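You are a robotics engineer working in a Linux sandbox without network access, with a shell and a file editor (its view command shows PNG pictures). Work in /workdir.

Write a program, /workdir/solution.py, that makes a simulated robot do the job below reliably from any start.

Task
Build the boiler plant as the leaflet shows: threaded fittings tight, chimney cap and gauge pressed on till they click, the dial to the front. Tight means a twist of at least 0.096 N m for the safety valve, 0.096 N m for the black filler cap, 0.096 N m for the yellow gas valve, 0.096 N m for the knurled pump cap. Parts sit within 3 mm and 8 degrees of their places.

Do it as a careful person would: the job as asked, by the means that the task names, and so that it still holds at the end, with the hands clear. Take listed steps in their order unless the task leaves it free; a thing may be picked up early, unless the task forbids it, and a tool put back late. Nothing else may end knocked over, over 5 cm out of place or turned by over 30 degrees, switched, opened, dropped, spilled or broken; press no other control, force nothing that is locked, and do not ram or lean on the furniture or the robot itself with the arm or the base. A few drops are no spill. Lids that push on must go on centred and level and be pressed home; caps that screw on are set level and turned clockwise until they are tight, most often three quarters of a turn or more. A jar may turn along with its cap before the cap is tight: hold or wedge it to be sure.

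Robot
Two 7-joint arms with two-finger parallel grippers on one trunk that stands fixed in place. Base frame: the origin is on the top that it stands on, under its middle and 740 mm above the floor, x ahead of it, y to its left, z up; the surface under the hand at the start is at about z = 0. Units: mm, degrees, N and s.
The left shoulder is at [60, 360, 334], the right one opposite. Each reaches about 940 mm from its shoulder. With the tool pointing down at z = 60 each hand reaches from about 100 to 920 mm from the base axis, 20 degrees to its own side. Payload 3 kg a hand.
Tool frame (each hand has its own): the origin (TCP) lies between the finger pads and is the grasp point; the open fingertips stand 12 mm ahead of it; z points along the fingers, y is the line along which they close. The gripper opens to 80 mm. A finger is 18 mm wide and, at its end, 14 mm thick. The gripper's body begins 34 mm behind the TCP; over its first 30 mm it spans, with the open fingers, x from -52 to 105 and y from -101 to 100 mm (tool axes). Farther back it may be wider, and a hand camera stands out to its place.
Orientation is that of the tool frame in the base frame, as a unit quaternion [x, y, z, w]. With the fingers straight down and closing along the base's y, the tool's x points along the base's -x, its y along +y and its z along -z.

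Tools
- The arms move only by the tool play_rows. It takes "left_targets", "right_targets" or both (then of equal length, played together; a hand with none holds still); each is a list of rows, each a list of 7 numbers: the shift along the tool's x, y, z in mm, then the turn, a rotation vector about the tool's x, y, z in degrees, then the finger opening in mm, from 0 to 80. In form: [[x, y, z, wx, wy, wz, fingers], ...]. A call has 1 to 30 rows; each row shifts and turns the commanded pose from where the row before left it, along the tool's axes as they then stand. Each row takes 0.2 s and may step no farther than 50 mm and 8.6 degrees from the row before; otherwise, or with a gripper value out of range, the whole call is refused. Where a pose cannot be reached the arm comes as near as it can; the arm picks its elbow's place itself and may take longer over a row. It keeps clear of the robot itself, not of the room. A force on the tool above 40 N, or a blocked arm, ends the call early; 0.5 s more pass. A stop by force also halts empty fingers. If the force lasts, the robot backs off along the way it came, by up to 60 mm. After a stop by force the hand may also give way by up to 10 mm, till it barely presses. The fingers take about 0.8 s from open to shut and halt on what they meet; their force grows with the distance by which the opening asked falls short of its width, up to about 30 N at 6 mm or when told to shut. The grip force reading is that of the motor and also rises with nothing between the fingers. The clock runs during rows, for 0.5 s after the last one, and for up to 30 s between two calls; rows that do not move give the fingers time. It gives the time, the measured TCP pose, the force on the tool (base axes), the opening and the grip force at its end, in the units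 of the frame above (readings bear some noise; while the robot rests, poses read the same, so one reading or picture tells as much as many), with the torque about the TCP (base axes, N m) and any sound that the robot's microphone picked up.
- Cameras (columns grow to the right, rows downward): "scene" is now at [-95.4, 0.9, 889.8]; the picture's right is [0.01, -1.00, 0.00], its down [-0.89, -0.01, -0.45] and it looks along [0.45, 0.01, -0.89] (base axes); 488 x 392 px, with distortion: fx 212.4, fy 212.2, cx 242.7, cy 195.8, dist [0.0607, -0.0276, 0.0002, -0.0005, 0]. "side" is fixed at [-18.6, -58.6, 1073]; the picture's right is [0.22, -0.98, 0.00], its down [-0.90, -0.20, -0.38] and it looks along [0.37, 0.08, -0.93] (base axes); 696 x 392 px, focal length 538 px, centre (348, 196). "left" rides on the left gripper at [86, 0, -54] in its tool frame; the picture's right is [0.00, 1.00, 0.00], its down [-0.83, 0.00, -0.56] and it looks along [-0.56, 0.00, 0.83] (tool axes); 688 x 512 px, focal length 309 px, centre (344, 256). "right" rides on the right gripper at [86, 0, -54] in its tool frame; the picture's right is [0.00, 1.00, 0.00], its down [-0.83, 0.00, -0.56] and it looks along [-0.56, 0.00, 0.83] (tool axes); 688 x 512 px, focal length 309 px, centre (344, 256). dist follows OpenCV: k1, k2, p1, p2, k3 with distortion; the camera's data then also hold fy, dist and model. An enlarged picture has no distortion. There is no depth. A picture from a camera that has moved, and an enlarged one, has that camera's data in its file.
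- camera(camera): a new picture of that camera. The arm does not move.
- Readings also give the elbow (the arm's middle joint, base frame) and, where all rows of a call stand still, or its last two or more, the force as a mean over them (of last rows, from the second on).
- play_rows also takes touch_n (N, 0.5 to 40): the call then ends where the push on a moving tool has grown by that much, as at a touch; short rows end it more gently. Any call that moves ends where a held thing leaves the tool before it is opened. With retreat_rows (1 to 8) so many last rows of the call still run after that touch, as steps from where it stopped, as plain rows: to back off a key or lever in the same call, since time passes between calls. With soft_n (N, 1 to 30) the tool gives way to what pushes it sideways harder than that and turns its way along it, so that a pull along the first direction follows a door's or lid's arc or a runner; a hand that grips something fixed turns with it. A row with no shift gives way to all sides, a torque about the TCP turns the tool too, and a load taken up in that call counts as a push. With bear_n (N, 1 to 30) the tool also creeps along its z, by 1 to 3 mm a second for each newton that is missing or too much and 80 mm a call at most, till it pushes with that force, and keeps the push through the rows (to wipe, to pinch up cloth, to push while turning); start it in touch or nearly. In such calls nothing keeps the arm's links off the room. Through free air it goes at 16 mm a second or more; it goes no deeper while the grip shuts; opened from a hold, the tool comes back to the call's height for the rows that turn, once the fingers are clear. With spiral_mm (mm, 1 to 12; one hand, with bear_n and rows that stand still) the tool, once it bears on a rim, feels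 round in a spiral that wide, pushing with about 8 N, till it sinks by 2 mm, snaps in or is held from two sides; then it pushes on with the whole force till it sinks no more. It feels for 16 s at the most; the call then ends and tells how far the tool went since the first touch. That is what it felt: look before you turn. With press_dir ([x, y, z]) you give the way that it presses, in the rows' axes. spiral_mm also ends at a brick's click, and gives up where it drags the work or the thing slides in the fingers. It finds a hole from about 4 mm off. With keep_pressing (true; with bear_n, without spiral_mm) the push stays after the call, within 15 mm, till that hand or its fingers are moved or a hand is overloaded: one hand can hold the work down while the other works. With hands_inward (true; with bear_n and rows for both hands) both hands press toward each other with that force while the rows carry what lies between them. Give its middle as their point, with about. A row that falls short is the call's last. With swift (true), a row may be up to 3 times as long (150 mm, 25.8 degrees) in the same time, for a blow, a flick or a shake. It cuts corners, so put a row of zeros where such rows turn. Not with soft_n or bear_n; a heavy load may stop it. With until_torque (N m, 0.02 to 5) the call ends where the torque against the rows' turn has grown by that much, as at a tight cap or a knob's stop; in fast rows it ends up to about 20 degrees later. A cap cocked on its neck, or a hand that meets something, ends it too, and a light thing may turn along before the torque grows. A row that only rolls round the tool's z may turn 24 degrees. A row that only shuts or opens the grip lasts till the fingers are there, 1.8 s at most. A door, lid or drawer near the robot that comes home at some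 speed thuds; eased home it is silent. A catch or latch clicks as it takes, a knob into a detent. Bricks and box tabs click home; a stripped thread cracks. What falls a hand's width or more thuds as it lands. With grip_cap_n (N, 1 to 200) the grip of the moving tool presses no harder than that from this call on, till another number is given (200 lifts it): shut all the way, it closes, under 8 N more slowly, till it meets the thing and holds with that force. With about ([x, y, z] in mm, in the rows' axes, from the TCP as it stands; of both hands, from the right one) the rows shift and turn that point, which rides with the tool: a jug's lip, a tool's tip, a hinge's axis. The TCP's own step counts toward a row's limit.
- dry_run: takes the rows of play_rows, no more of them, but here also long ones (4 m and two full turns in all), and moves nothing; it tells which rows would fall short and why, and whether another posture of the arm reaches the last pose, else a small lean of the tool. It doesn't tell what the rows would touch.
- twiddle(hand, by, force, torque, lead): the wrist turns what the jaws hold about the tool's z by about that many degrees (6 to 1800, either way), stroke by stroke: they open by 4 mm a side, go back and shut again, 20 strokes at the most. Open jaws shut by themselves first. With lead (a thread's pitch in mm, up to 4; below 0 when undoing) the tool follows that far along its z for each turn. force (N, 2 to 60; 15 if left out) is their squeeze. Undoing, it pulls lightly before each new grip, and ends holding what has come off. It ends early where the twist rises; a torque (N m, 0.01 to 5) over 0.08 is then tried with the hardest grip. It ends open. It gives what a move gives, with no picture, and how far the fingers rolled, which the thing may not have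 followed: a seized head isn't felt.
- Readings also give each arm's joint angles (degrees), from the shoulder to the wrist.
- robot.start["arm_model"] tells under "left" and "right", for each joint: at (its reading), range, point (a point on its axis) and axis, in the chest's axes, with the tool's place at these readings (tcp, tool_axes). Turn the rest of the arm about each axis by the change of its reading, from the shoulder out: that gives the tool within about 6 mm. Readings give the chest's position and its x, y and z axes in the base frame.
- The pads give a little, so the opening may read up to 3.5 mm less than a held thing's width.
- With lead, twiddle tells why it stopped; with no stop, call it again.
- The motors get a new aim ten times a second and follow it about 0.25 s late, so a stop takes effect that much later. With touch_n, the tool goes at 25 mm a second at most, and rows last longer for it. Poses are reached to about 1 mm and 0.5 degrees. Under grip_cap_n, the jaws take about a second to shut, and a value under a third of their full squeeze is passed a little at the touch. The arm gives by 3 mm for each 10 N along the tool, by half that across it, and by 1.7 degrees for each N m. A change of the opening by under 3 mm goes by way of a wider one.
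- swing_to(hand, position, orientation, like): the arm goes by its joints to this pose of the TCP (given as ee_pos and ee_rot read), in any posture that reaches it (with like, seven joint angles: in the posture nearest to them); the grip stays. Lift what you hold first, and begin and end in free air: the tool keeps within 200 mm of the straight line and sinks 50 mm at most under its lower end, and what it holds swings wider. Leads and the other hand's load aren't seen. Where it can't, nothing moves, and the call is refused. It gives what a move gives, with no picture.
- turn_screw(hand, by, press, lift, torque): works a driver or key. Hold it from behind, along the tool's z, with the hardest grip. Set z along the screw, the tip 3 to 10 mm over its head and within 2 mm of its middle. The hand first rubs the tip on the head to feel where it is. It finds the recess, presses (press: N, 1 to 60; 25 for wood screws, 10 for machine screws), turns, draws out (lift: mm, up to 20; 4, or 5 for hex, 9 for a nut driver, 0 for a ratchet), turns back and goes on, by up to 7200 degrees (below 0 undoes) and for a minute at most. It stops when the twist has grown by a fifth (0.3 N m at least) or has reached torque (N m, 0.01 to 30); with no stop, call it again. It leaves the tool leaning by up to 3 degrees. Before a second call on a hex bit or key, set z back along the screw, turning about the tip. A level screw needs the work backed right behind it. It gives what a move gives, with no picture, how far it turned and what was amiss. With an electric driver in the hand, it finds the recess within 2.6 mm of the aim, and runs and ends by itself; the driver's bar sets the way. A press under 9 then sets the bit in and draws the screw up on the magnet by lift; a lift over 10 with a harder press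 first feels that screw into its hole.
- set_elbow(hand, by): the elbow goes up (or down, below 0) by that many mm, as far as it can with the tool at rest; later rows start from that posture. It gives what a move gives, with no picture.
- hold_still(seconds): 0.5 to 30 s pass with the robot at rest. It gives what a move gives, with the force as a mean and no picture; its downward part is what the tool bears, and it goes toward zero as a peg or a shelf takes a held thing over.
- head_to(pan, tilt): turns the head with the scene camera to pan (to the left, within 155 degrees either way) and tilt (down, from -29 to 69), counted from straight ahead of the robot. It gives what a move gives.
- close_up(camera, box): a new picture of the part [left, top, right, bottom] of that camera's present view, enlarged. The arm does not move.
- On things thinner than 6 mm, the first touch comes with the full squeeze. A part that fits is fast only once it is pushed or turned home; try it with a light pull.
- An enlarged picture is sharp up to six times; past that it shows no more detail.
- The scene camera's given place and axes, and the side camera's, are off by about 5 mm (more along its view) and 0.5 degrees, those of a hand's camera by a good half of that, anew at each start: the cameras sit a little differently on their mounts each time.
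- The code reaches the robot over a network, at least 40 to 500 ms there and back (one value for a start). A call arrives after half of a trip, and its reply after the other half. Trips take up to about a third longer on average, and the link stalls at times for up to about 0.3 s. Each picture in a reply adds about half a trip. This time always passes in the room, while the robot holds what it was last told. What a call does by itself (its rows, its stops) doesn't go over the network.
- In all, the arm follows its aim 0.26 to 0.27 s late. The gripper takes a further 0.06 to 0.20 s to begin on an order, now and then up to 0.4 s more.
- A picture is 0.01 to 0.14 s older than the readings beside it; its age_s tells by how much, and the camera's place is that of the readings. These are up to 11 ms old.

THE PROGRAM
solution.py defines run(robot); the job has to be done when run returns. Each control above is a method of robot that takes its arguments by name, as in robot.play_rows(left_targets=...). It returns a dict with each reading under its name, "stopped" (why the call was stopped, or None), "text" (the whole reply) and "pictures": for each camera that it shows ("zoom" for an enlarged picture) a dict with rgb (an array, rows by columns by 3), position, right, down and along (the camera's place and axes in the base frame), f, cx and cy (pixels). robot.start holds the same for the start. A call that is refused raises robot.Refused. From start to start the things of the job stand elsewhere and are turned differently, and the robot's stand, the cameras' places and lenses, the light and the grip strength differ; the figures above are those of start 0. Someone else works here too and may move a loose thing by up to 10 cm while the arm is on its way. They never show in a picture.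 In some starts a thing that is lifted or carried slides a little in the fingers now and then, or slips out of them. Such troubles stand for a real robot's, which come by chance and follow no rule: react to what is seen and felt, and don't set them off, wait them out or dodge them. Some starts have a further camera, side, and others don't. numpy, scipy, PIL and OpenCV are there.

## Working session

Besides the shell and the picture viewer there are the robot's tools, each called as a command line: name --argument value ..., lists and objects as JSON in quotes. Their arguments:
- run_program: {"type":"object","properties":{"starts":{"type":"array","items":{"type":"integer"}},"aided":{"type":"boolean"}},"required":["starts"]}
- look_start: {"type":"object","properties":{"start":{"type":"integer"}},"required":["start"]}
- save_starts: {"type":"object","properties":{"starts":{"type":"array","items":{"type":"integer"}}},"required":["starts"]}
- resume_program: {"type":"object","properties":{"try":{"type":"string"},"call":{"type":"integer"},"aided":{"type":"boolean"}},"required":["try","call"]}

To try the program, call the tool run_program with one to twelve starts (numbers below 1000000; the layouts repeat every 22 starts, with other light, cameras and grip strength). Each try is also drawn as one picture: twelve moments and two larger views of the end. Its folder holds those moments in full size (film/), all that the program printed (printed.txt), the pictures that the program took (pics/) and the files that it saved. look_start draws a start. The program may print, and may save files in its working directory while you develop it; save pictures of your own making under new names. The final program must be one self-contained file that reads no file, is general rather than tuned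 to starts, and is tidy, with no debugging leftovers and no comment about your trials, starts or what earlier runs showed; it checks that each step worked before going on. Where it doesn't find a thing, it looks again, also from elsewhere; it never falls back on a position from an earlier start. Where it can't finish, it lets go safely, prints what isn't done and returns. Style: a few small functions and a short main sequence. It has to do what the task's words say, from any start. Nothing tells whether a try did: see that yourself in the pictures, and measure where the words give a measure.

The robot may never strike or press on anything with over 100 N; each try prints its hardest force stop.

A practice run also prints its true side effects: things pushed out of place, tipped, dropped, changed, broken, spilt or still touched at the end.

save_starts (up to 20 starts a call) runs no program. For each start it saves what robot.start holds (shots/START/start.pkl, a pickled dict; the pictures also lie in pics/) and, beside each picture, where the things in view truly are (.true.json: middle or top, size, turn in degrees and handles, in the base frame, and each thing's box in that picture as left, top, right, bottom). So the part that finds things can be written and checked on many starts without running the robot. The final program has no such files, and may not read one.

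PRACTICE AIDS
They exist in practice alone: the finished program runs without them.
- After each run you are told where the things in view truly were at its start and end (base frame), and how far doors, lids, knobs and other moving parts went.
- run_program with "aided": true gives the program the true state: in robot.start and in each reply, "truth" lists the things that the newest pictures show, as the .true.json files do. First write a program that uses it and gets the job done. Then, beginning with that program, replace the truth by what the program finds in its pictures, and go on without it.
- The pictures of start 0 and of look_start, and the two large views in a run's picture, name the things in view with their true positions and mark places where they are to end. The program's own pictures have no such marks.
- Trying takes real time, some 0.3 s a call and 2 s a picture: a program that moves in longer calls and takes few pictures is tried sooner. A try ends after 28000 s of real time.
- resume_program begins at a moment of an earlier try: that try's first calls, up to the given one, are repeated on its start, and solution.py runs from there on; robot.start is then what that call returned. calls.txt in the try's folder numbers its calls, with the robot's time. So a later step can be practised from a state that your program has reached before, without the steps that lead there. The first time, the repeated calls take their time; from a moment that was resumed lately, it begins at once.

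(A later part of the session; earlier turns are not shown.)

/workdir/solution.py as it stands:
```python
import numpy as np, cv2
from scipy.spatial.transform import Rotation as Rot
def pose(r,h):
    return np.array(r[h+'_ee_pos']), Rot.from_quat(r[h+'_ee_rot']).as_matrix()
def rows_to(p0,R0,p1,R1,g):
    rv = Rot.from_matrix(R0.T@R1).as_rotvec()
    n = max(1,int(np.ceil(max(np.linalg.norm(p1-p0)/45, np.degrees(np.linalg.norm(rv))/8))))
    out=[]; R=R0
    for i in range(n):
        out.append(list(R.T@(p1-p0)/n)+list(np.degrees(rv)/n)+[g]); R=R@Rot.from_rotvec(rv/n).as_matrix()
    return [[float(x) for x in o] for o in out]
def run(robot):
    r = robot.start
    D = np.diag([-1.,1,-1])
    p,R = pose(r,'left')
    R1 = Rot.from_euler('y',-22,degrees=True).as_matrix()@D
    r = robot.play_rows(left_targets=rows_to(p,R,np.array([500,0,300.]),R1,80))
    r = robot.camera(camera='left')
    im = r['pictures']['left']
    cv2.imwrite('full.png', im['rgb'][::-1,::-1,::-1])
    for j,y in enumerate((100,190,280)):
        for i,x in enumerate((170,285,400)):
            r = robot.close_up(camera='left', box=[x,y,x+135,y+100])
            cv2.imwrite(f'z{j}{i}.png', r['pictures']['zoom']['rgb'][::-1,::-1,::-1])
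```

View /workdir/tmp/side6.png

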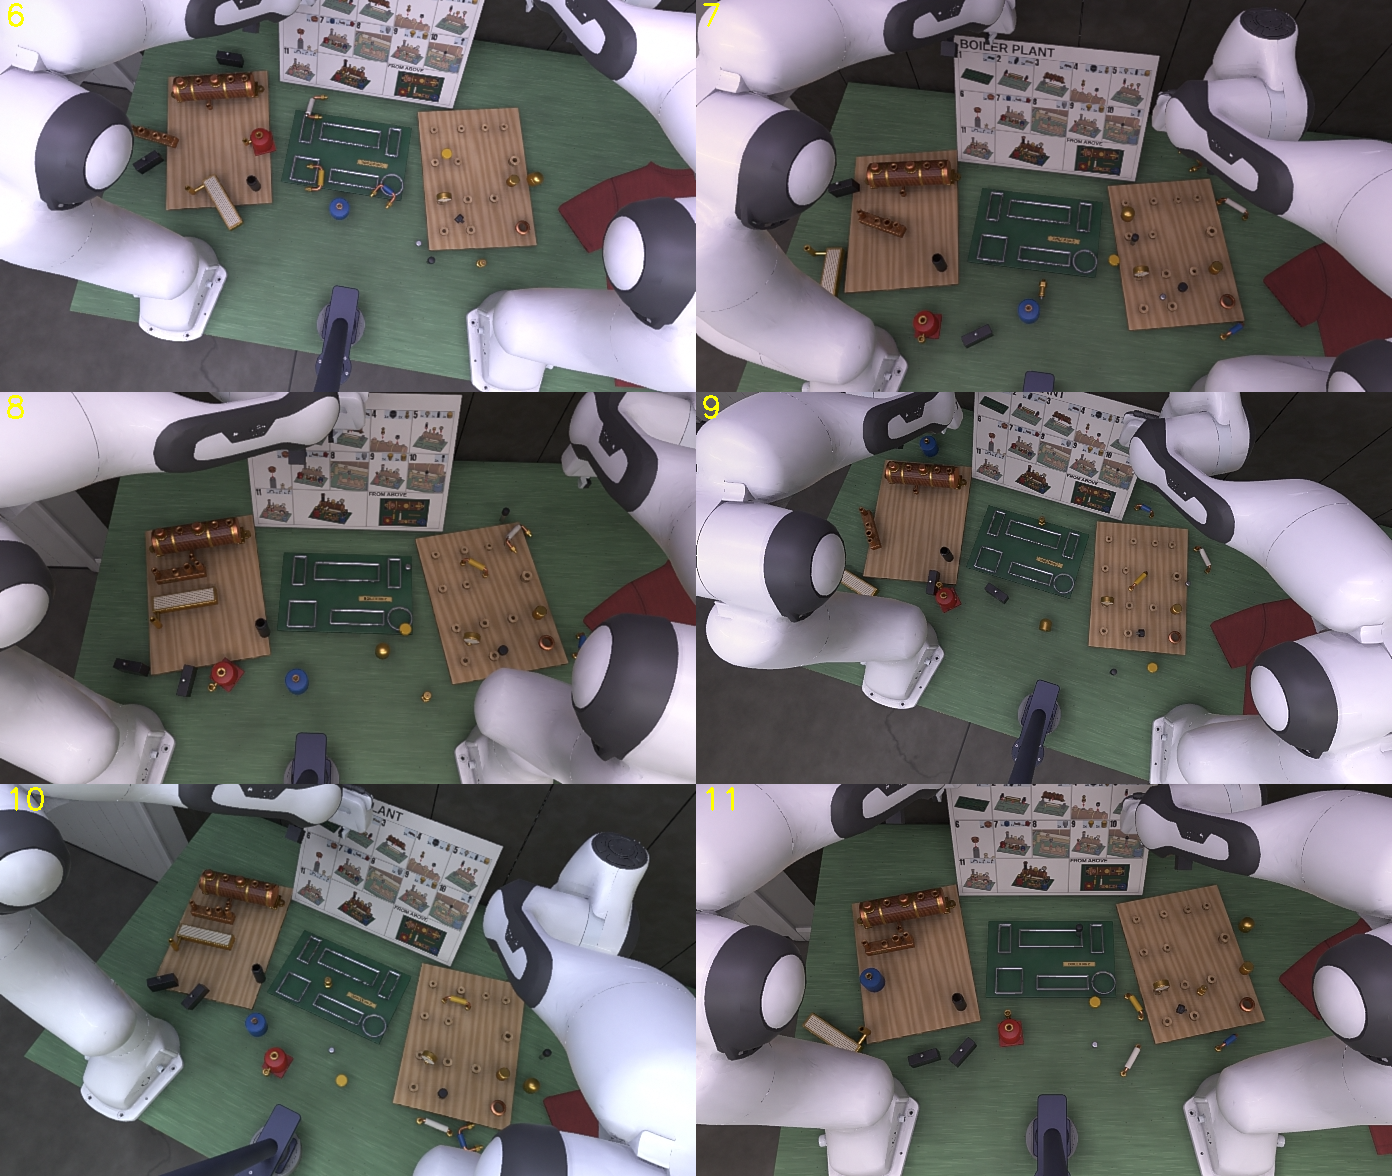

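View /workdir/tmp/side12.png

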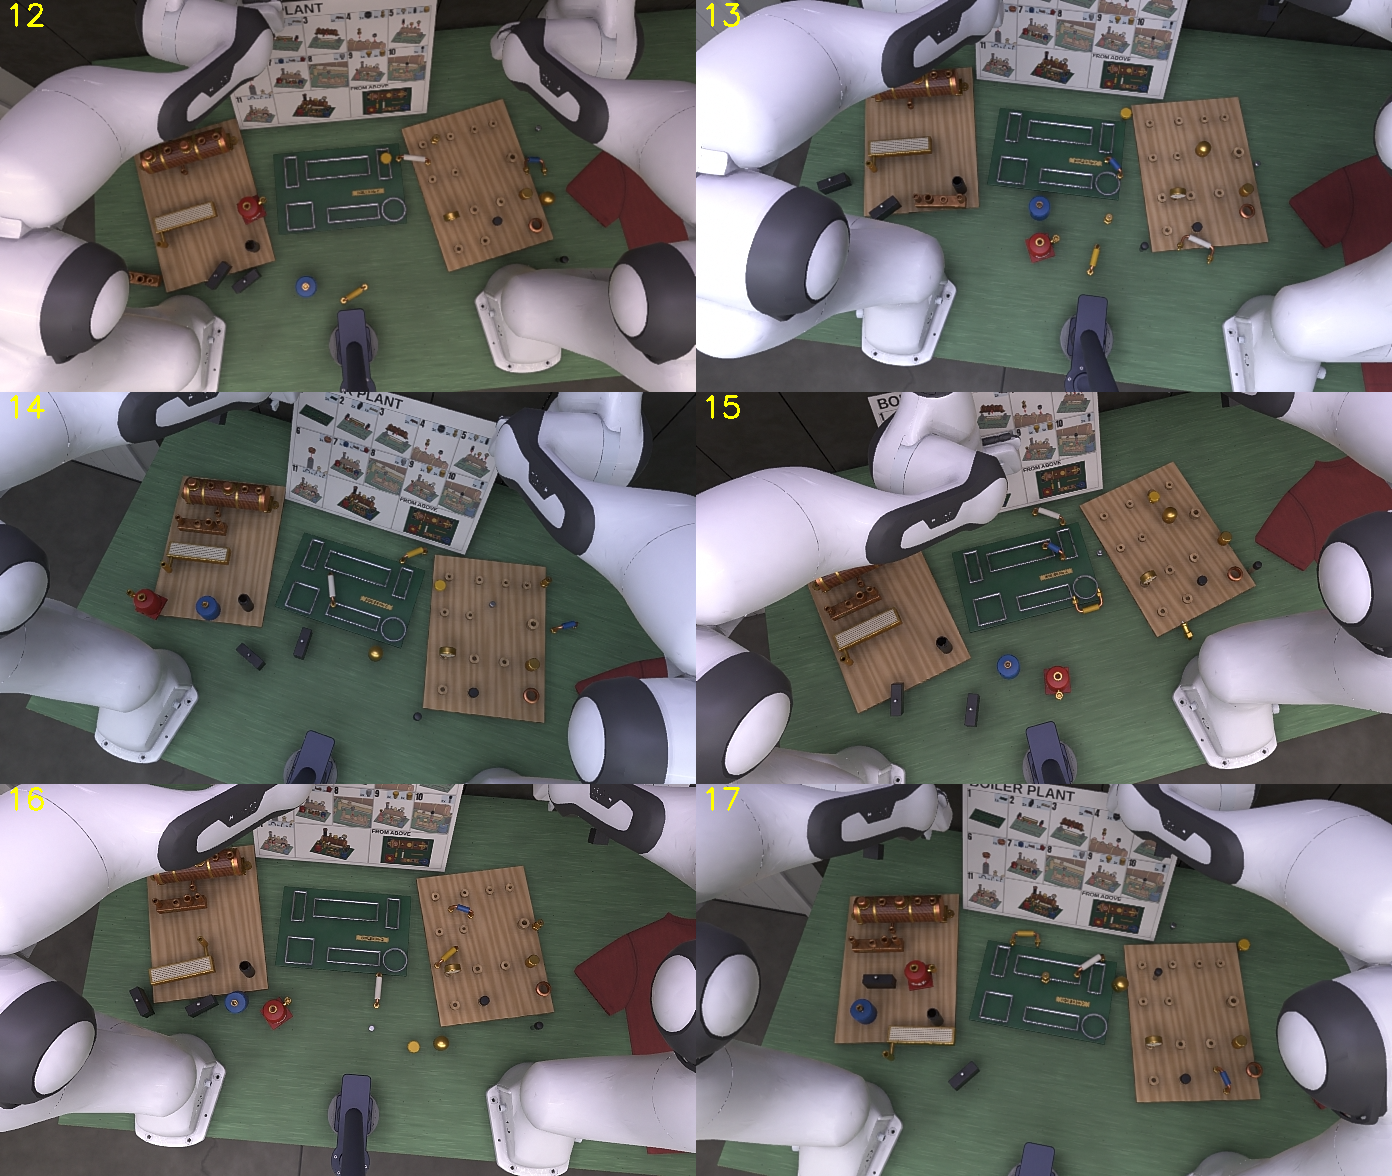

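look_start --start 18

```text
time: 0.0
left_ee_pos: [479.5, 398.4, 306.6]
left_ee_rot: [0.0, 1.0, 0.0, 0.0]
left_wrist_force: [0.3, -0.1, 0.1]
left_torque: [0.01, -0.03, 0.0]
left_opening: 79.9
left_grip_force: 0.0
left_joint angles: [-6.2, -20.2, 1.0, 144.0, 0.4, 56.1, -5.5]
left_elbow: [30.6, 355.4, 662.7]
right_ee_pos: [503.9, -137.5, 256.3]
right_ee_rot: [0.0, 1.0, 0.0, 0.0]
right_wrist_force: [0.9, 0.7, -0.2]
right_torque: [0.01, -0.01, 0.0]
right_opening: 80.2
right_grip_force: 0.2
right_joint angles: [21.2, -3.2, 5.3, 134.4, 0.4, 48.8, 26.3]
right_elbow: [119.6, -329.7, 654.3]
chest position: [-0.2, -0.0, 333.8]
chest axes: [[1.0, 0.0004, 0.0], [-0.0004, 1.0, 0.0], [0.0, 0.0, 1.0]]
head pan, tilt: [15.5, 63.5]
pictures: runs/006_start18/pics/000_scene.png, runs/006_start18/pics/000_right.png, runs/006_start18/pics/000_left.png, runs/006_start18/pics/000_side.png
```

```bash
cd /workdir; mkdir -p dev; cat > dev/base.py <<'EOF'
import numpy as np, cv2, time, pickle, os
from scipy.spatial.transform import Rotation as Rot
DOWN = np.diag([-1.,1,-1])
def rot(axis,deg): return Rot.from_euler(axis,deg,degrees=True).as_matrix()
def pose(r,h):
    return np.array(r[h+'_ee_pos']), Rot.from_quat(r[h+'_ee_rot']).as_matrix()
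def rows_to(p0,R0,p1,R1,g,step=45):
    rv = Rot.from_matrix(R0.T@R1).as_rotvec()
    n = max(1,int(np.ceil(max(np.linalg.norm(p1-p0)/step, np.degrees(np.linalg.norm(rv))/8))))
    out=[]; R=R0
    for i in range(n):
        out.append(list(R.T@(p1-p0)/n)+list(np.degrees(rv)/n)+[g]); R=R@Rot.from_rotvec(rv/n).as_matrix()
    return [[float(x) for x in o] for o in out]
class Bot:
    def __init__(s,robot): s.robot=robot; s.r=robot.start; s.g={'left':80,'right':80}; s.shots=[]
    def go(s,h,p,R,g=None,step=45,**k):
        if g is not None: s.g[h]=g
        rows=rows_to(*pose(s.r,h),np.array(p,float),R,s.g[h],step)
        for i in range(0,len(rows),30):
            s.r=s.robot.play_rows(**{h+'_targets':rows[i:i+30]},**k)
        return s.r
    def swing(s,h,p,R,**k):
        s.r=s.robot.swing_to(hand=h,position=[float(x) for x in p],orientation=[float(x) for x in Rot.from_matrix(R).as_quat()],**k)
        return s.r
    def shot(s,c,box=None,tag=''):
        r=s.robot.camera(camera=c) if box is None else s.robot.close_up(camera=c,box=[int(b) for b in box])
        p=r['pictures'][c if box is None else 'zoom']
        s.shots.append(dict(p,cam=c,tag=tag,state={k:v for k,v in s.r.items() if k not in('pictures','text')},truth=r.get('truth')))
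        return p
    def save(s): pickle.dump(s.shots,open('shots.pkl','wb'))
EOF
cat dev/base.py - > solution.py <<'EOF'
def run(robot):
    b=Bot(robot); t0=time.time()
    def T(m): print('%.1f'%(time.time()-t0), b.r['time'], m, flush=True)
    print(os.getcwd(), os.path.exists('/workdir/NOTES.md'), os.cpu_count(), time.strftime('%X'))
    r=b.go('right',[400,-100,330],DOWN); T('move'); print(r['text'])
    r=robot.hold_still(seconds=10); b.r=r; T('hold'); print(r['text'])
    r=robot.play_rows(right_targets=[[0,0,0,0,0,0,80]]); b.r=r; T('still'); print(r['right_ee_pos'],r['right_ee_rot'])
    r=robot.play_rows(right_targets=[[0,0,0,0,0,0,80]]); b.r=r; T('still'); print(r['right_ee_pos'],r['right_ee_rot'])
    for i in range(3):
        r=b.go('right',[400,-100,330],DOWN); T('corr'); print(r['right_ee_pos'],r['right_ee_rot'])
    # left camera looks horizontally along -y at the right hand
    Rl = rot('z',-90)@rot('y',-56)@DOWN
    cam=np.array([400,250,400.])
    print(robot.dry_run(left_targets=rows_to(*pose(b.r,'left'),cam-Rl@[86,0,-54],Rl,80))['text']); T('dry')
    r=b.swing('left',cam-Rl@[86,0,-54],Rl); T('swing'); print(r['text'])
    b.shot('left'); T('pic')
    b.shot('left',[172,128,516,384]); T('zoom')
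    r=b.go('right',[400,-100,330],rot('z',90)@DOWN); T('move'); print(r['text'])
    b.shot('left'); T('pic')
    b.shot('left',[172,128,516,384]); T('zoom')
    b.go('right',[400,-100,330],rot('z',90)@DOWN,g=0); T('shut');print(b.r['text'])
    b.shot('left',[172,128,516,384]); T('zoom')
    b.shot('right'); T('pic')
    b.shot('scene'); T('scene')
    b.save()
    print(time.strftime('%X'))
EOF
```

```text
(no output)
```

run_program --starts '[0,22,44]'

```text
start 0: the program ran to its end; ended at 30 s after 18 calls; force stops 0; side effects: none; picture: runs/007_start0/film.png
truly, at the start (base frame, mm): boiler bedplate middle [380.0, 0.0, 7.0], turned -90.0 degrees; ceramic burner middle [328.0, 331.0, 34.0], turned -78.0 degrees; boiler saddle middle [209.0, 385.0, 33.0], turned -59.0 degrees; boiler saddle middle [161.0, 154.0, 23.0], turned 131.0 degrees; copper boiler middle [479.0, 322.0, 47.0], turned -78.0 degrees; steam dome middle [154.0, -150.0, 15.0], turned 99.0 degrees; black chimney middle [270.0, 191.0, 40.0], turned -78.0 degrees; red gas tank middle [355.0, 454.0, 31.0], turned -19.0 degrees; blue water tank middle [167.0, 248.0, 24.0], turned -126.0 degrees; hand pump middle [405.0, 352.0, 34.0], turned -78.0 degrees; wing valve middle [177.0, -283.0, 10.0], turned -138.0 degrees; pump ram middle [387.0, -352.0, 34.0], turned -9.0 degrees; yellow gas pipe middle [351.0, 123.0, 15.0], turned 99.0 degrees; white feed pipe middle [501.0, -32.0, 21.0], turned -104.0 degrees; blue water pipe middle [486.0, -315.0, 20.0], turned 166.0 degrees; safety valve middle [379.0, -473.0, 22.0], turned -77.0 degrees
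truly, at the end (base frame, mm): boiler bedplate middle [380.0, 0.0, 7.0], turned -90.0 degrees; ceramic burner middle [328.0, 331.0, 34.0], turned -78.0 degrees; boiler saddle middle [209.0, 385.0, 33.0], turned -59.0 degrees; boiler saddle middle [161.0, 154.0, 23.0], turned 131.0 degrees; copper boiler middle [479.0, 322.0, 47.0], turned -78.0 degrees; steam dome middle [154.0, -150.0, 15.0], turned 99.0 degrees; black chimney middle [270.0, 191.0, 40.0], turned -78.0 degrees; red gas tank middle [355.0, 454.0, 31.0], turned -19.0 degrees; blue water tank middle [167.0, 248.0, 24.0], turned -126.0 degrees; hand pump middle [405.0, 352.0, 34.0], turned -78.0 degrees; wing valve middle [177.0, -283.0, 10.0], turned -138.0 degrees; pump ram middle [387.0, -352.0, 34.0], turned -9.0 degrees; yellow gas pipe middle [351.0, 123.0, 15.0], turned 99.0 degrees; white feed pipe middle [501.0, -32.0, 21.0], turned -104.0 degrees; blue water pipe middle [486.0, -315.0, 20.0], turned 166.0 degrees; safety valve middle [379.0, -473.0, 22.0], turned -77.0 degrees
00.3, -99.6, 329.8] [0.0, 1.0, 0.0, 0.0]
every row is in reach
10.8 18.1 dry
12.3 21.4 swing
time: 21.4
left_ee_pos: [400.1, 157.4, 440.7]
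left_ee_rot: [0.624, 0.624, -0.333, 0.332]
left_wrist_force: [0.2, 0.5, -0.2]
left_torque: [-0.03, 0.02, -0.05]
left_opening: 79.9
left_grip_force: 0.0
left_joint angles: [71.0, -62.3, -48.9, 154.4, 6.9, 42.6, -64.4]
left_elbow: [37.1, 621.2, 529.9]
right_ee_pos: [400.3, -99.6, 329.9]
right_ee_rot: [0.0, 1.0, 0.0, 0.0]
right_wrist_force: [0.3, -0.3, -0.2]
right_torque: [0.01, -0.02, -0.01]
right_opening: 80.2
right_grip_force: 0.1
right_joint angles: [18.6, -21.4, 17.7, 140.5, 7.3, 60.2, 31.5]
right_elbow: [13.1, -350.5, 657.4]
chest position: [0.1, 0.0, 333.9]
chest axes: [[1.0, -0.0001, 0.0], [0.0001, 1.0, 0.0], [0.0, 0.0, 1.0]]
head pan, tilt: [0.8, 63.2]
13.4 21.4 pic
14.1 21.4 zoom
16.0 25.6 move
time: 25.6
left_ee_pos: [399.9, 157.3, 440.8]
left_ee_rot: [0.624, 0.624, -0.333, 0.332]
left_wrist_force: [0.3, 0.1, 0.3]
left_torque: [0.01, 0.03, 0.01]
left_opening: 79.9
left_grip_force: 0.0
left_joint angles: [71.0, -62.3, -48.8, 154.4, 6.9, 42.6, -64.3]
left_elbow: [37.1, 621.2, 529.9]
right_ee_pos: [400.3, -99.4, 329.9]
right_ee_rot: [0.71, -0.704, -0.001, 0.001]
right_wrist_force: [0.3, -0.4, 0.9]
right_torque: [-0.02, 0.01, 0.01]
right_opening: 80.2
right_grip_force: 0.1
right_joint angles: [31.9, -20.4, 5.2, 140.5, 2.2, 59.9, -54.8]
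right_elbow: [28.0, -371.1, 659.7]
right joints allow a turn about the tool's z of: [210.0, -160.0]
chest position: [0.1, 0.0, 333.9]
chest axes: [[1.0, 0.0, 0.0], [0.0, 1.0, 0.0], [0.0, 0.0, 1.0]]
head pan, tilt: [0.8, 63.2]
17.3 25.6 pic
18.1 25.6 zoom
19.3 28.2 shut
time: 28.2
left_ee_pos: [399.9, 157.3, 440.8]
left_ee_rot: [0.624, 0.624, -0.333, 0.332]
left_wrist_force: [0.3, -0.3, -0.8]
left_torque: [0.0, 0.01, 0.02]
left_opening: 79.9
left_grip_force: 0.1
left_joint angles: [71.0, -62.3, -48.8, 154.4, 6.9, 42.6, -64.3]
left_elbow: [37.1, 621.2, 529.9]
right_ee_pos: [399.9, -99.7, 330.0]
right_ee_rot: [-0.704, 0.71, -0.002, 0.002]
right_wrist_force: [-0.2, 0.3, -0.4]
right_torque: [-0.01, 0.0, -0.01]
right_opening: 0.1
right_grip_force: 23.8
right_joint angles: [31.7, -20.7, 5.5, 140.9, 2.1, 59.6, -53.7]
right_elbow: [24.6, -374.7, 661.5]
right joints allow a turn about the tool's z of: [210.0, -200.0]
chest position: [0.1, 0.0, 333.9]
chest axes: [[1.0, 0.0, 0.0], [0.0, 1.0, 0.0], [0.0, 0.0, 1.0]]
head pan, tilt: [0.8, 63.2]
20.2 28.2 zoom
21.2 28.2 pic
21.9 28.2 scene
17:44:52

start 22: the program ran to its end; ended at 31 s after 18 calls; force stops 0; side effects: none; picture: runs/007_start22/film.png
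truly, at the start (base frame, mm): boiler bedplate middle [380.0, 0.0, 7.0], turned -90.0 degrees; ceramic burner middle [328.0, 331.0, 34.0], turned -78.0 degrees; boiler saddle middle [209.0, 385.0, 33.0], turned -59.0 degrees; boiler saddle middle [161.0, 154.0, 23.0], turned 131.0 degrees; copper boiler middle [479.0, 322.0, 47.0], turned -78.0 degrees; steam dome middle [154.0, -150.0, 15.0], turned 99.0 degrees; black chimney middle [270.0, 191.0, 40.0], turned -78.0 degrees; red gas tank middle [355.0, 454.0, 31.0], turned -19.0 degrees; blue water tank middle [167.0, 248.0, 24.0], turned -126.0 degrees; hand pump middle [405.0, 352.0, 34.0], turned -78.0 degrees; wing valve middle [177.0, -283.0, 10.0], turned -138.0 degrees; pump ram middle [387.0, -352.0, 34.0], turned -9.0 degrees; yellow gas pipe middle [351.0, 123.0, 15.0], turned 99.0 degrees; white feed pipe middle [501.0, -32.0, 21.0], turned -104.0 degrees; blue water pipe middle [486.0, -315.0, 20.0], turned 166.0 degrees; safety valve middle [379.0, -473.0, 22.0], turned -77.0 degrees
truly, at the end (base frame, mm): boiler bedplate middle [380.0, 0.0, 7.0], turned -90.0 degrees; ceramic burner middle [328.0, 331.0, 34.0], turned -78.0 degrees; boiler saddle middle [209.0, 385.0, 33.0], turned -59.0 degrees; boiler saddle middle [161.0, 154.0, 23.0], turned 131.0 degrees; copper boiler middle [479.0, 322.0, 47.0], turned -78.0 degrees; steam dome middle [154.0, -150.0, 15.0], turned 99.0 degrees; black chimney middle [270.0, 191.0, 40.0], turned -78.0 degrees; red gas tank middle [355.0, 454.0, 31.0], turned -19.0 degrees; blue water tank middle [167.0, 248.0, 24.0], turned -126.0 degrees; hand pump middle [405.0, 352.0, 34.0], turned -78.0 degrees; wing valve middle [177.0, -283.0, 10.0], turned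 -138.0 degrees; pump ram middle [387.0, -352.0, 34.0], turned -9.0 degrees; yellow gas pipe middle [351.0, 123.0, 15.0], turned 99.0 degrees; white feed pipe middle [501.0, -32.0, 21.0], turned -104.0 degrees; blue water pipe middle [486.0, -315.0, 20.0], turned 166.0 degrees; safety valve middle [379.0, -473.0, 22.0], turned -77.0 degrees
100.5, 329.7] [0.0, 1.0, 0.0, 0.0]
every row is in reach
11.2 18.3 dry
13.0 21.8 swing
time: 21.8
left_ee_pos: [399.6, 157.1, 440.9]
left_ee_rot: [0.626, 0.623, -0.332, 0.332]
left_wrist_force: [0.0, 1.1, 0.8]
left_torque: [0.0, -0.04, -0.01]
left_opening: 80.0
left_grip_force: 0.0
left_joint angles: [71.0, -62.3, -48.8, 154.3, 6.8, 42.8, -64.6]
left_elbow: [35.6, 621.2, 529.3]
right_ee_pos: [399.5, -100.4, 329.8]
right_ee_rot: [0.0, 1.0, 0.0, 0.0]
right_wrist_force: [-0.5, -0.4, -0.2]
right_torque: [-0.01, -0.04, 0.01]
right_opening: 79.8
right_grip_force: 0.1
right_joint angles: [19.8, -21.5, 16.5, 140.8, 6.9, 60.1, 31.8]
right_elbow: [11.7, -353.9, 657.7]
chest position: [-0.2, -0.0, 334.0]
chest axes: [[1.0, -0.0001, 0.0], [0.0001, 1.0, 0.0], [0.0, 0.0, 1.0]]
head pan, tilt: [3.8, 63.1]
14.2 21.8 pic
15.2 21.8 zoom
17.3 26.2 move
time: 26.2
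left_ee_pos: [399.7, 157.3, 441.0]
left_ee_rot: [0.625, 0.624, -0.332, 0.332]
left_wrist_force: [0.6, 0.5, 0.3]
left_torque: [-0.01, -0.01, -0.02]
left_opening: 80.0
left_grip_force: 0.2
left_joint angles: [70.9, -62.2, -48.8, 154.3, 6.9, 42.8, -64.5]
left_elbow: [35.6, 621.2, 529.3]
right_ee_pos: [400.1, -100.4, 329.9]
right_ee_rot: [0.708, -0.706, 0.0, 0.0]
right_wrist_force: [0.3, 0.1, -0.3]
right_torque: [-0.01, -0.02, 0.01]
right_opening: 79.8
right_grip_force: 0.0
right_joint angles: [32.9, -20.5, 4.1, 140.7, 1.7, 59.8, -54.2]
right_elbow: [28.3, -376.0, 658.3]
right joints allow a turn about the tool's z of: [210.0, -200.0]
chest position: [-0.2, -0.0, 334.0]
chest axes: [[1.0, 0.0, 0.0], [0.0, 1.0, 0.0], [0.0, 0.0, 1.0]]
head pan, tilt: [3.8, 63.1]
18.6 26.2 pic
19.5 26.2 zoom
20.4 28.9 shut
time: 28.9
left_ee_pos: [399.7, 157.3, 441.0]
left_ee_rot: [0.625, 0.624, -0.332, 0.332]
left_wrist_force: [0.0, -0.2, 0.4]
left_torque: [-0.03, 0.0, -0.01]
left_opening: 80.0
left_grip_force: 0.1
left_joint angles: [70.9, -62.2, -48.8, 154.3, 6.9, 42.8, -64.5]
left_elbow: [35.6, 621.2, 529.3]
right_ee_pos: [400.1, -100.4, 329.9]
right_ee_rot: [0.707, -0.707, 0.0, 0.0]
right_wrist_force: [-0.7, 0.1, -0.3]
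right_torque: [-0.03, -0.01, 0.02]
right_opening: 0.0
right_grip_force: 17.4
right_joint angles: [32.9, -20.5, 4.2, 140.7, 1.7, 59.8, -54.0]
right_elbow: [28.3, -376.0, 658.3]
right joints allow a turn about the tool's z of: [210.0, -200.0]
chest position: [-0.2, -0.0, 334.0]
chest axes: [[1.0, 0.0, 0.0], [0.0, 1.0, 0.0], [0.0, 0.0, 1.0]]
head pan, tilt: [3.8, 63.1]
21.2 28.9 zoom
22.2 28.9 pic
23.1 28.9 scene
17:44:53

start 44: the program ran to its end; ended at 25 s after 18 calls; force stops 0; side effects: none; picture: runs/007_start44/film.png
truly, at the start (base frame, mm): boiler bedplate middle [380.0, 0.0, 7.0], turned -90.0 degrees; ceramic burner middle [328.0, 331.0, 34.0], turned -78.0 degrees; boiler saddle middle [209.0, 385.0, 33.0], turned -59.0 degrees; boiler saddle middle [161.0, 154.0, 23.0], turned 131.0 degrees; copper boiler middle [479.0, 322.0, 47.0], turned -78.0 degrees; steam dome middle [154.0, -150.0, 15.0], turned 99.0 degrees; black chimney middle [270.0, 191.0, 40.0], turned -78.0 degrees; red gas tank middle [355.0, 454.0, 31.0], turned -19.0 degrees; blue water tank middle [167.0, 248.0, 24.0], turned -126.0 degrees; hand pump middle [405.0, 352.0, 34.0], turned -78.0 degrees; wing valve middle [177.0, -283.0, 10.0], turned -138.0 degrees; pump ram middle [387.0, -352.0, 34.0], turned -9.0 degrees; yellow gas pipe middle [351.0, 123.0, 15.0], turned 99.0 degrees; white feed pipe middle [501.0, -32.0, 21.0], turned -104.0 degrees; blue water pipe middle [486.0, -315.0, 20.0], turned 166.0 degrees; safety valve middle [379.0, -473.0, 22.0], turned -77.0 degrees
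truly, at the end (base frame, mm): boiler bedplate middle [380.0, 0.0, 7.0], turned -90.0 degrees; ceramic burner middle [328.0, 331.0, 34.0], turned -78.0 degrees; boiler saddle middle [209.0, 385.0, 33.0], turned -59.0 degrees; boiler saddle middle [161.0, 154.0, 23.0], turned 131.0 degrees; copper boiler middle [479.0, 322.0, 47.0], turned -78.0 degrees; steam dome middle [154.0, -150.0, 15.0], turned 99.0 degrees; black chimney middle [270.0, 191.0, 40.0], turned -78.0 degrees; red gas tank middle [355.0, 454.0, 31.0], turned -19.0 degrees; blue water tank middle [167.0, 248.0, 24.0], turned -126.0 degrees; hand pump middle [405.0, 352.0, 34.0], turned -78.0 degrees; wing valve middle [177.0, -283.0, 10.0], turned -138.0 degrees; pump ram middle [387.0, -352.0, 34.0], turned -9.0 degrees; yellow gas pipe middle [351.0, 123.0, 15.0], turned 99.0 degrees; white feed pipe middle [501.0, -32.0, 21.0], turned -104.0 degrees; blue water pipe middle [486.0, -315.0, 20.0], turned 166.0 degrees; safety valve middle [379.0, -473.0, 22.0], turned -77.0 degrees

[400.0, -100.2, 330.0] [0.0, 1.0, 0.0, 0.0]
every row is in reach
9.2 16.8 dry
10.9 19.5 swing
time: 19.5
left_ee_pos: [399.5, 156.8, 440.8]
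left_ee_rot: [0.624, 0.623, -0.332, 0.334]
left_wrist_force: [-0.5, -0.2, 0.6]
left_torque: [-0.01, -0.01, -0.02]
left_opening: 80.1
left_grip_force: 0.0
left_joint angles: [71.0, -62.3, -48.8, 154.5, 6.9, 42.4, -64.5]
left_elbow: [37.3, 621.5, 526.6]
right_ee_pos: [400.0, -100.1, 330.0]
right_ee_rot: [0.0, 1.0, 0.0, 0.0]
right_wrist_force: [0.9, 0.2, -0.8]
right_torque: [-0.01, 0.01, -0.01]
right_opening: 80.0
right_grip_force: 0.1
right_joint angles: [17.8, -21.6, 18.4, 140.6, 7.7, 60.2, 31.2]
right_elbow: [10.9, -349.9, 655.4]
chest position: [0.1, -0.1, 334.2]
chest axes: [[1.0, -0.0001, 0.0], [0.0001, 1.0, 0.0], [0.0, 0.0, 1.0]]
head pan, tilt: [-3.2, 64.9]
12.2 19.5 pic
12.8 19.5 zoom
14.4 22.7 move
time: 22.7
left_ee_pos: [399.8, 157.0, 440.9]
left_ee_rot: [0.624, 0.624, -0.331, 0.334]
left_wrist_force: [-0.4, -0.1, 0.5]
left_torque: [0.0, 0.0, -0.03]
left_opening: 80.1
left_grip_force: 0.0
left_joint angles: [70.9, -62.3, -48.7, 154.5, 6.9, 42.4, -64.5]
left_elbow: [37.3, 621.5, 526.6]
right_ee_pos: [399.7, -99.8, 330.1]
right_ee_rot: [0.708, -0.706, 0.0, 0.0]
right_wrist_force: [0.5, 0.0, 0.6]
right_torque: [0.01, -0.02, 0.0]
right_opening: 80.0
right_grip_force: 0.0
right_joint angles: [31.2, -20.6, 5.9, 140.7, 2.4, 59.9, -54.7]
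right_elbow: [24.3, -370.8, 660.6]
right joints allow a turn about the tool's z of: [210.0, -160.0]
chest position: [0.1, -0.1, 334.2]
chest axes: [[1.0, 0.0, 0.0], [0.0, 1.0, 0.0], [0.0, 0.0, 1.0]]
head pan, tilt: [-3.2, 64.9]
15.3 22.7 pic
15.9 22.7 zoom
16.6 24.2 shut
time: 24.2
left_ee_pos: [399.8, 157.0, 440.9]
left_ee_rot: [0.624, 0.624, -0.331, 0.334]
left_wrist_force: [0.8, 0.4, 1.0]
left_torque: [0.0, -0.01, -0.02]
left_opening: 80.1
left_grip_force: 0.1
left_joint angles: [70.9, -62.3, -48.8, 154.5, 6.9, 42.4, -64.5]
left_elbow: [37.3, 621.5, 526.6]
right_ee_pos: [399.7, -99.8, 330.0]
right_ee_rot: [-0.707, 0.707, 0.0, 0.0]
right_wrist_force: [-0.1, 0.1, 0.7]
right_torque: [0.02, 0.03, 0.02]
right_opening: 0.0
right_grip_force: 19.2
right_joint angles: [31.2, -20.6, 5.9, 140.7, 2.4, 59.9, -54.5]
right_elbow: [27.4, -367.8, 659.2]
right joints allow a turn about the tool's z of: [210.0, -160.0]
chest position: [0.1, -0.1, 334.2]
chest axes: [[1.0, 0.0, 0.0], [0.0, 1.0, 0.0], [0.0, 0.0, 1.0]]
head pan, tilt: [-3.2, 64.9]
17.3 24.2 zoom
18.1 24.2 pic
18.7 24.2 scene
17:44:48
```

```bash
cd /workdir; ls runs; cat runs/007_start0/printed.txt | grep -v -E "chest|head pan|elbow|torque"; for d in runs/00[89]*; do head -1 $d/printed.txt; tail -1 $d/printed.txt; done
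```

```text
002_start1
003_start0
004_start0
005_start0
006_start18
007_start0
007_start22
007_start44
/workdir/runs/007_start0 True 2 17:44:30
1.2 2.1 move
time: 2.1
left_ee_pos: [608.5, 180.2, 291.3]
left_ee_rot: [0.0, 1.0, 0.0, 0.0]
left_wrist_force: [0.0, -0.6, 0.3]
left_opening: 79.9
left_grip_force: 0.1
left_joint angles: [12.6, 7.3, 5.8, 115.5, -0.9, 57.2, 18.8]
right_ee_pos: [400.2, -101.0, 331.1]
right_ee_rot: [0.0, 1.0, -0.001, 0.001]
right_wrist_force: [0.7, -0.1, 0.4]
right_opening: 80.2
right_grip_force: 0.1
right_joint angles: [18.6, -21.7, 17.6, 140.6, 7.3, 60.3, 31.4]
right joints allow a turn about the tool's z of: [120.0, -250.0]
6.3 12.9 hold
time: 12.9
left_ee_pos: [608.6, 180.2, 291.3]
left_ee_rot: [0.0, 1.0, 0.0, 0.0]
left_wrist_force: [-0.6, -0.6, -0.3]
left_mean force: [0.06, -0.01, 0.02]
left_opening: 79.9
left_grip_force: 0.1
left_joint angles: [12.6, 7.3, 5.8, 115.5, -0.9, 57.2, 18.8]
right_ee_pos: [400.7, -101.1, 331.1]
right_ee_rot: [0.0, 1.0, 0.0, 0.0]
right_wrist_force: [0.1, -0.3, -1.3]
right_mean force: [-0.07, -0.03, 0.08]
right_opening: 80.2
right_grip_force: 0.1
right_joint angles: [18.6, -21.6, 17.5, 140.5, 7.3, 60.3, 31.3]
7.5 14.0 still
[400.7, -101.1, 331.1] [0.0, 1.0, 0.0, 0.0]
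8.1 15.0 still
[400.7, -101.1, 331.1] [0.0, 1.0, 0.0, 0.0]
8.8 16.0 corr
[399.6, -100.2, 329.3] [0.0, 1.0, 0.0, 0.0]
9.5 17.1 corr
[399.7, -100.2, 329.4] [0.0, 1.0, 0.0, 0.0]
10.0 18.1 corr
[400.3, -99.6, 329.8] [0.0, 1.0, 0.0, 0.0]
every row is in reach
10.8 18.1 dry
12.3 21.4 swing
time: 21.4
left_ee_pos: [400.1, 157.4, 440.7]
left_ee_rot: [0.624, 0.624, -0.333, 0.332]
left_wrist_force: [0.2, 0.5, -0.2]
left_opening: 79.9
left_grip_force: 0.0
left_joint angles: [71.0, -62.3, -48.9, 154.4, 6.9, 42.6, -64.4]
right_ee_pos: [400.3, -99.6, 329.9]
right_ee_rot: [0.0, 1.0, 0.0, 0.0]
right_wrist_force: [0.3, -0.3, -0.2]
right_opening: 80.2
right_grip_force: 0.1
right_joint angles: [18.6, -21.4, 17.7, 140.5, 7.3, 60.2, 31.5]
13.4 21.4 pic
14.1 21.4 zoom
16.0 25.6 move
time: 25.6
left_ee_pos: [399.9, 157.3, 440.8]
left_ee_rot: [0.624, 0.624, -0.333, 0.332]
left_wrist_force: [0.3, 0.1, 0.3]
left_opening: 79.9
left_grip_force: 0.0
left_joint angles: [71.0, -62.3, -48.8, 154.4, 6.9, 42.6, -64.3]
right_ee_pos: [400.3, -99.4, 329.9]
right_ee_rot: [0.71, -0.704, -0.001, 0.001]
right_wrist_force: [0.3, -0.4, 0.9]
right_opening: 80.2
right_grip_force: 0.1
right_joint angles: [31.9, -20.4, 5.2, 140.5, 2.2, 59.9, -54.8]
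right joints allow a turn about the tool's z of: [210.0, -160.0]
17.3 25.6 pic
18.1 25.6 zoom
19.3 28.2 shut
time: 28.2
left_ee_pos: [399.9, 157.3, 440.8]
left_ee_rot: [0.624, 0.624, -0.333, 0.332]
left_wrist_force: [0.3, -0.3, -0.8]
left_opening: 79.9
left_grip_force: 0.1
left_joint angles: [71.0, -62.3, -48.8, 154.4, 6.9, 42.6, -64.3]
right_ee_pos: [399.9, -99.7, 330.0]
right_ee_rot: [-0.704, 0.71, -0.002, 0.002]
right_wrist_force: [-0.2, 0.3, -0.4]
right_opening: 0.1
right_grip_force: 23.8
right_joint angles: [31.7, -20.7, 5.5, 140.9, 2.1, 59.6, -53.7]
right joints allow a turn about the tool's z of: [210.0, -200.0]
20.2 28.2 zoom
21.2 28.2 pic
21.9 28.2 scene
17:44:52head: cannot open 'runs/00[89]*/printed.txt' for reading: No such file or directory
tail: cannot open 'runs/00[89]*/printed.txt' for reading: No such file or directory
```

```bash
cd /workdir
python3 -c "
import pickle,cv2,numpy as np
S=pickle.load(open('runs/007_start0/shots.pkl','rb'))
l=[s['rgb'][::-1,::-1,::-1] for s in S[:6]]
cv2.imwrite('tmp/a.png',np.vstack([np.hstack(l[0:3]),np.hstack(l[3:6])]))
"
```

```text
(no output)
```

View /workdir/tmp/a.png

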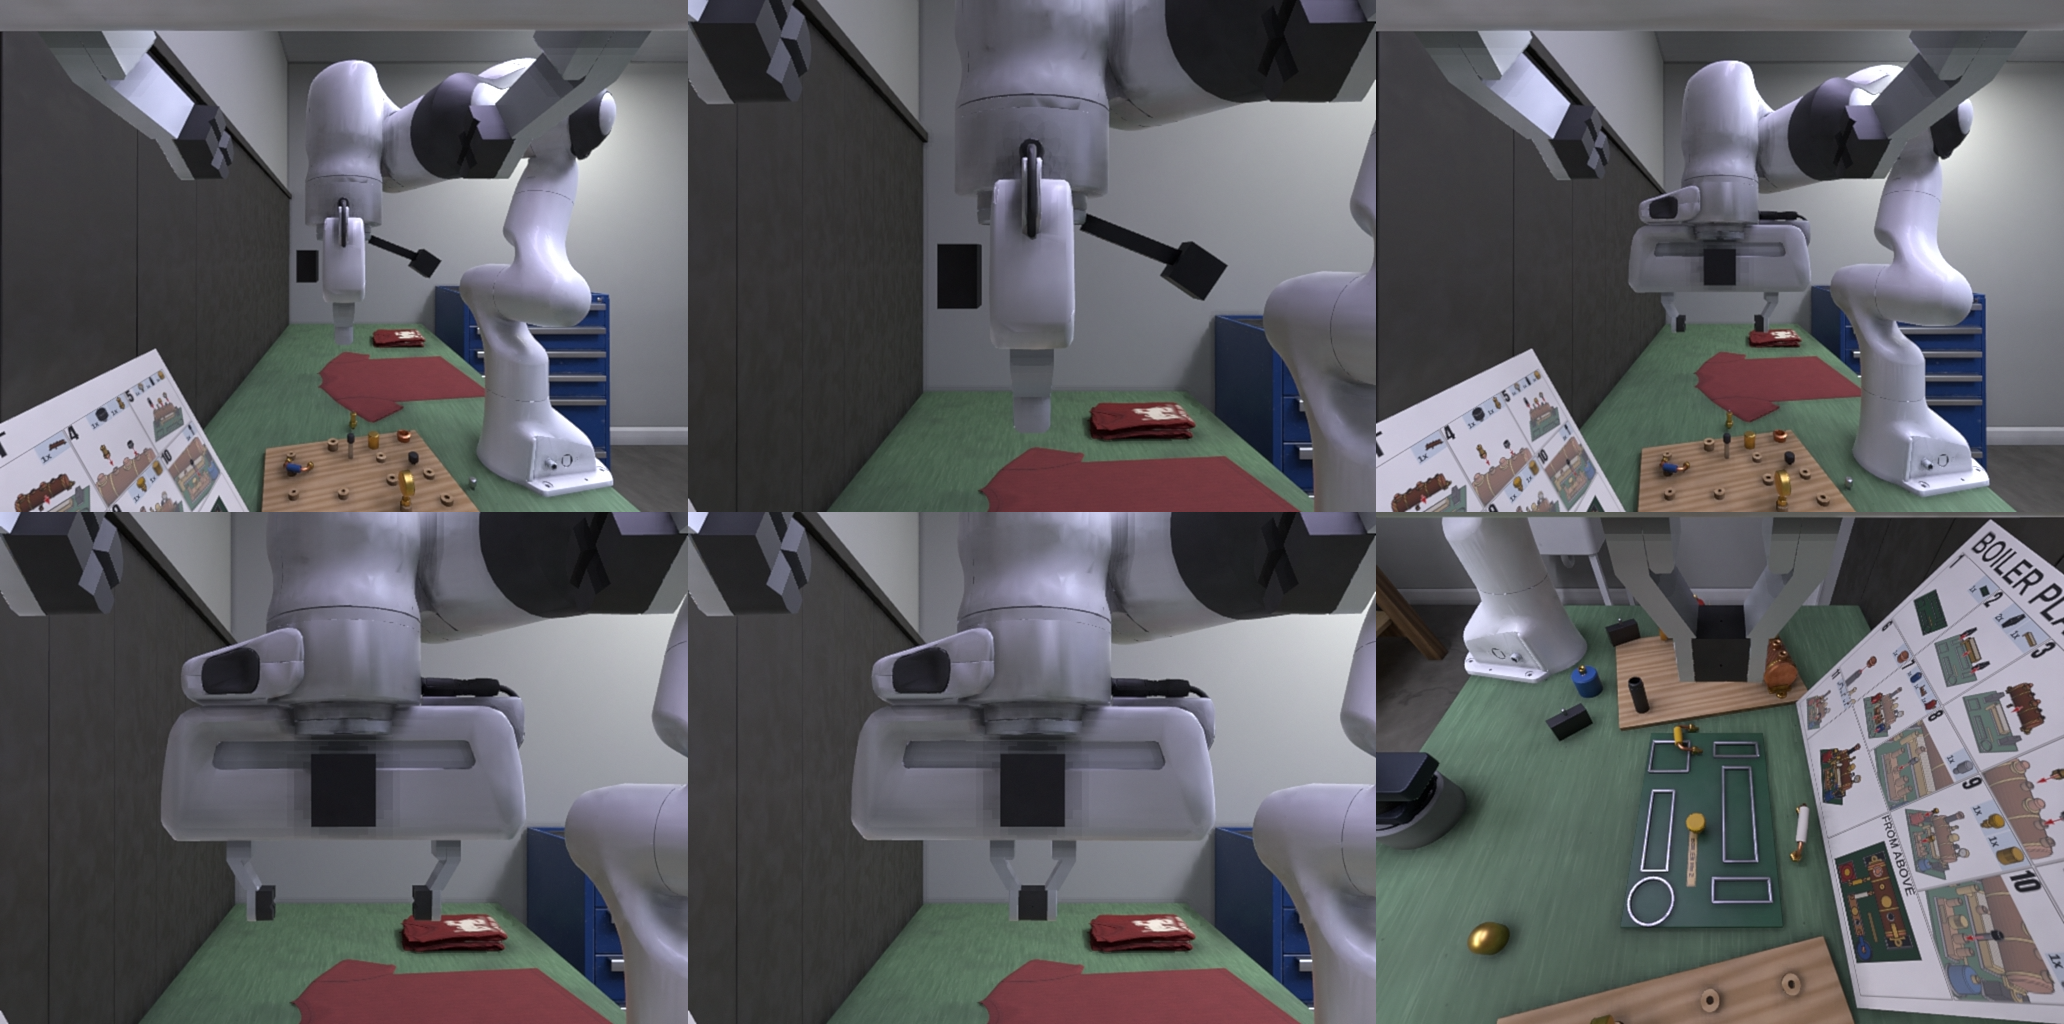

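```bash
cd /workdir
cat >> dev/base.py <<'EOF'
CAMP=np.array([86,0,-54.])
def view_pose(target,az,el,dist):
    """tool pose whose camera looks at target, heading az, looking down by el"""
    R=rot('z',az)@rot('y',el-56)@DOWN
    d=np.array([np.cos(np.radians(el))*np.cos(np.radians(az)),np.cos(np.radians(el))*np.sin(np.radians(az)),-np.sin(np.radians(el))])
    return np.array(target)-d*dist-R@CAMP,R
def proj(p,P):
    d=np.array(P,float)-p['position']; z=d@p['along']
    return np.stack([p['cx']+p['f']*(d@p['right'])/z,p['cy']+p['f']*(d@p['down'])/z],-1),z
def zoom_at(b,h,p,P,rad,tag):
    (u,v),z=proj(p,P)
    if z<50: return
    s=max(43,rad*p['f']/z*1.1)
    if not(s*.5<u<688-s*.5 and s*.5<v<480-s*.5): return
    w=s*688/512
    u=np.clip(u,w,688-w) if w<344 else 344; v=np.clip(v,s,512-s) if s<256 else 256
    b.shot(h,[max(0,u-w),max(0,v-s),min(688,u+w),min(512,v+s)],tag)
EOF
python3 - <<'EOF'
import pickle,numpy as np
p=pickle.load(open('/workdir/shots/0/start.pkl','rb'))['pictures']['side']
for n,(u,v,z) in dict(gauge=(466,262,45),filler=(514,292,25),pcap=(547,264,25),ccap=(555,299,18),gasv=(373,211,35)).items():
    d=p['along']+p['right']*(u-p['cx'])/p['f']+p['down']*(v-p['cy'])/p['f']
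    print(n,(p['position']+d*(z-p['position'][2])/d[2]).round())
EOF
```

```text
gauge [ 304. -223.   45.]
filler [ 271. -327.   25.]
pcap [ 342. -385.   25.]
ccap [ 277. -408.   18.]
gasv [373. -23.  35.]
```

```bash
cd /workdir; cat dev/base.py - > solution.py <<'EOF'
P=dict(plate=([380,0,7],170),burner=([328,331,34],80),saddle=([161,154,23],42),boiler=([479,322,47],120),dome=([154,-150,15],24),chimney=([270,191,40],36),
 gas=([355,454,31],48),water=([167,248,24],36),pump=([405,352,34],60),wing=([177,-283,10],15),ram=([387,-352,34],28),ypipe=([351,123,15],42),wpipe=([501,-32,21],46),
 bpipe=([486,-315,20],38),safety=([379,-473,22],27),gauge=([304,-223,40],38),filler=([271,-327,25],20),pcap=([342,-385,25],20),ccap=([277,-408,18],24),gasv=([373,-23,25],24))
V=[('left',[380,0,7],0,90,330,'plate'),('left',[380,0,7],-90,55,300,'plate gasv wpipe ypipe'),('left',[440,0,20],0,22,220,'gasv wpipe ypipe'),
 ('left',[351,123,15],-30,80,170,'ypipe'),
 ('left',[450,330,40],12,90,300,'boiler pump burner'),('left',[360,340,40],12,90,260,'pump burner gas'),('left',[430,330,45],12,25,280,'boiler pump burner'),
 ('left',[400,330,45],102,25,300,'boiler pump burner gas'),('left',[479,322,45],60,45,260,'boiler pump'),('left',[355,454,31],71,30,200,'gas burner'),
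 ('left',[200,190,25],-120,90,220,'saddle water chimney'),('left',[220,170,25],-110,30,230,'saddle chimney'),('left',[380,200,300],0,56,1,''),('left',[600,400,200],0,56,200,''),
 ('right',[190,200,25],90,22,230,'saddle water chimney'),('right',[200,200,25],130,35,230,'saddle water chimney'),('right',[330,330,35],70,22,260,'burner pump boiler'),
 ('right',[330,-330,25],0,90,230,'gauge filler pcap ccap ram'),('right',[304,-223,40],-75,15,190,'gauge filler ram'),('right',[310,-350,25],-90,22,230,'filler pcap ccap ram safety gauge'),
 ('right',[304,-223,40],12,18,180,'gauge'),('right',[400,-400,25],-40,20,220,'ram safety pcap bpipe'),('right',[430,-400,25],0,85,200,'ram safety bpipe'),
 ('right',[165,-210,10],-130,30,220,'dome wing'),('right',[165,-210,10],180,80,200,'dome wing'),('right',[304,-260,30],170,25,200,'gauge filler')]
def run(robot):
    b=Bot(robot); log=open('log.txt','w')
    b.go('right',[600,-450,400],DOWN)
    for i,(h,t,az,el,d,names) in enumerate(V):
        p,R=view_pose(t,az,el,d)
        try:
            q,Q=pose(b.r,h)
            if q[2]<280: b.go(h,[q[0],q[1],280],Q)
            b.swing(h,[p[0],p[1],max(p[2],280)],R); b.go(h,p,R); b.r=robot.hold_still(seconds=0.5)
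        except robot.Refused as e:
            print(i,'refused',e,file=log); continue
        print(i,b.r['stopped'],np.round(pose(b.r,h)[0]-p,1),b.r[h+'_joint angles'],file=log,flush=True)
        if not names: continue
        im=b.shot(h,tag='full')
        for n in names.split(): zoom_at(b,h,im,*P[n],n)
    b.save()
EOF
```

```text
(no output)
```

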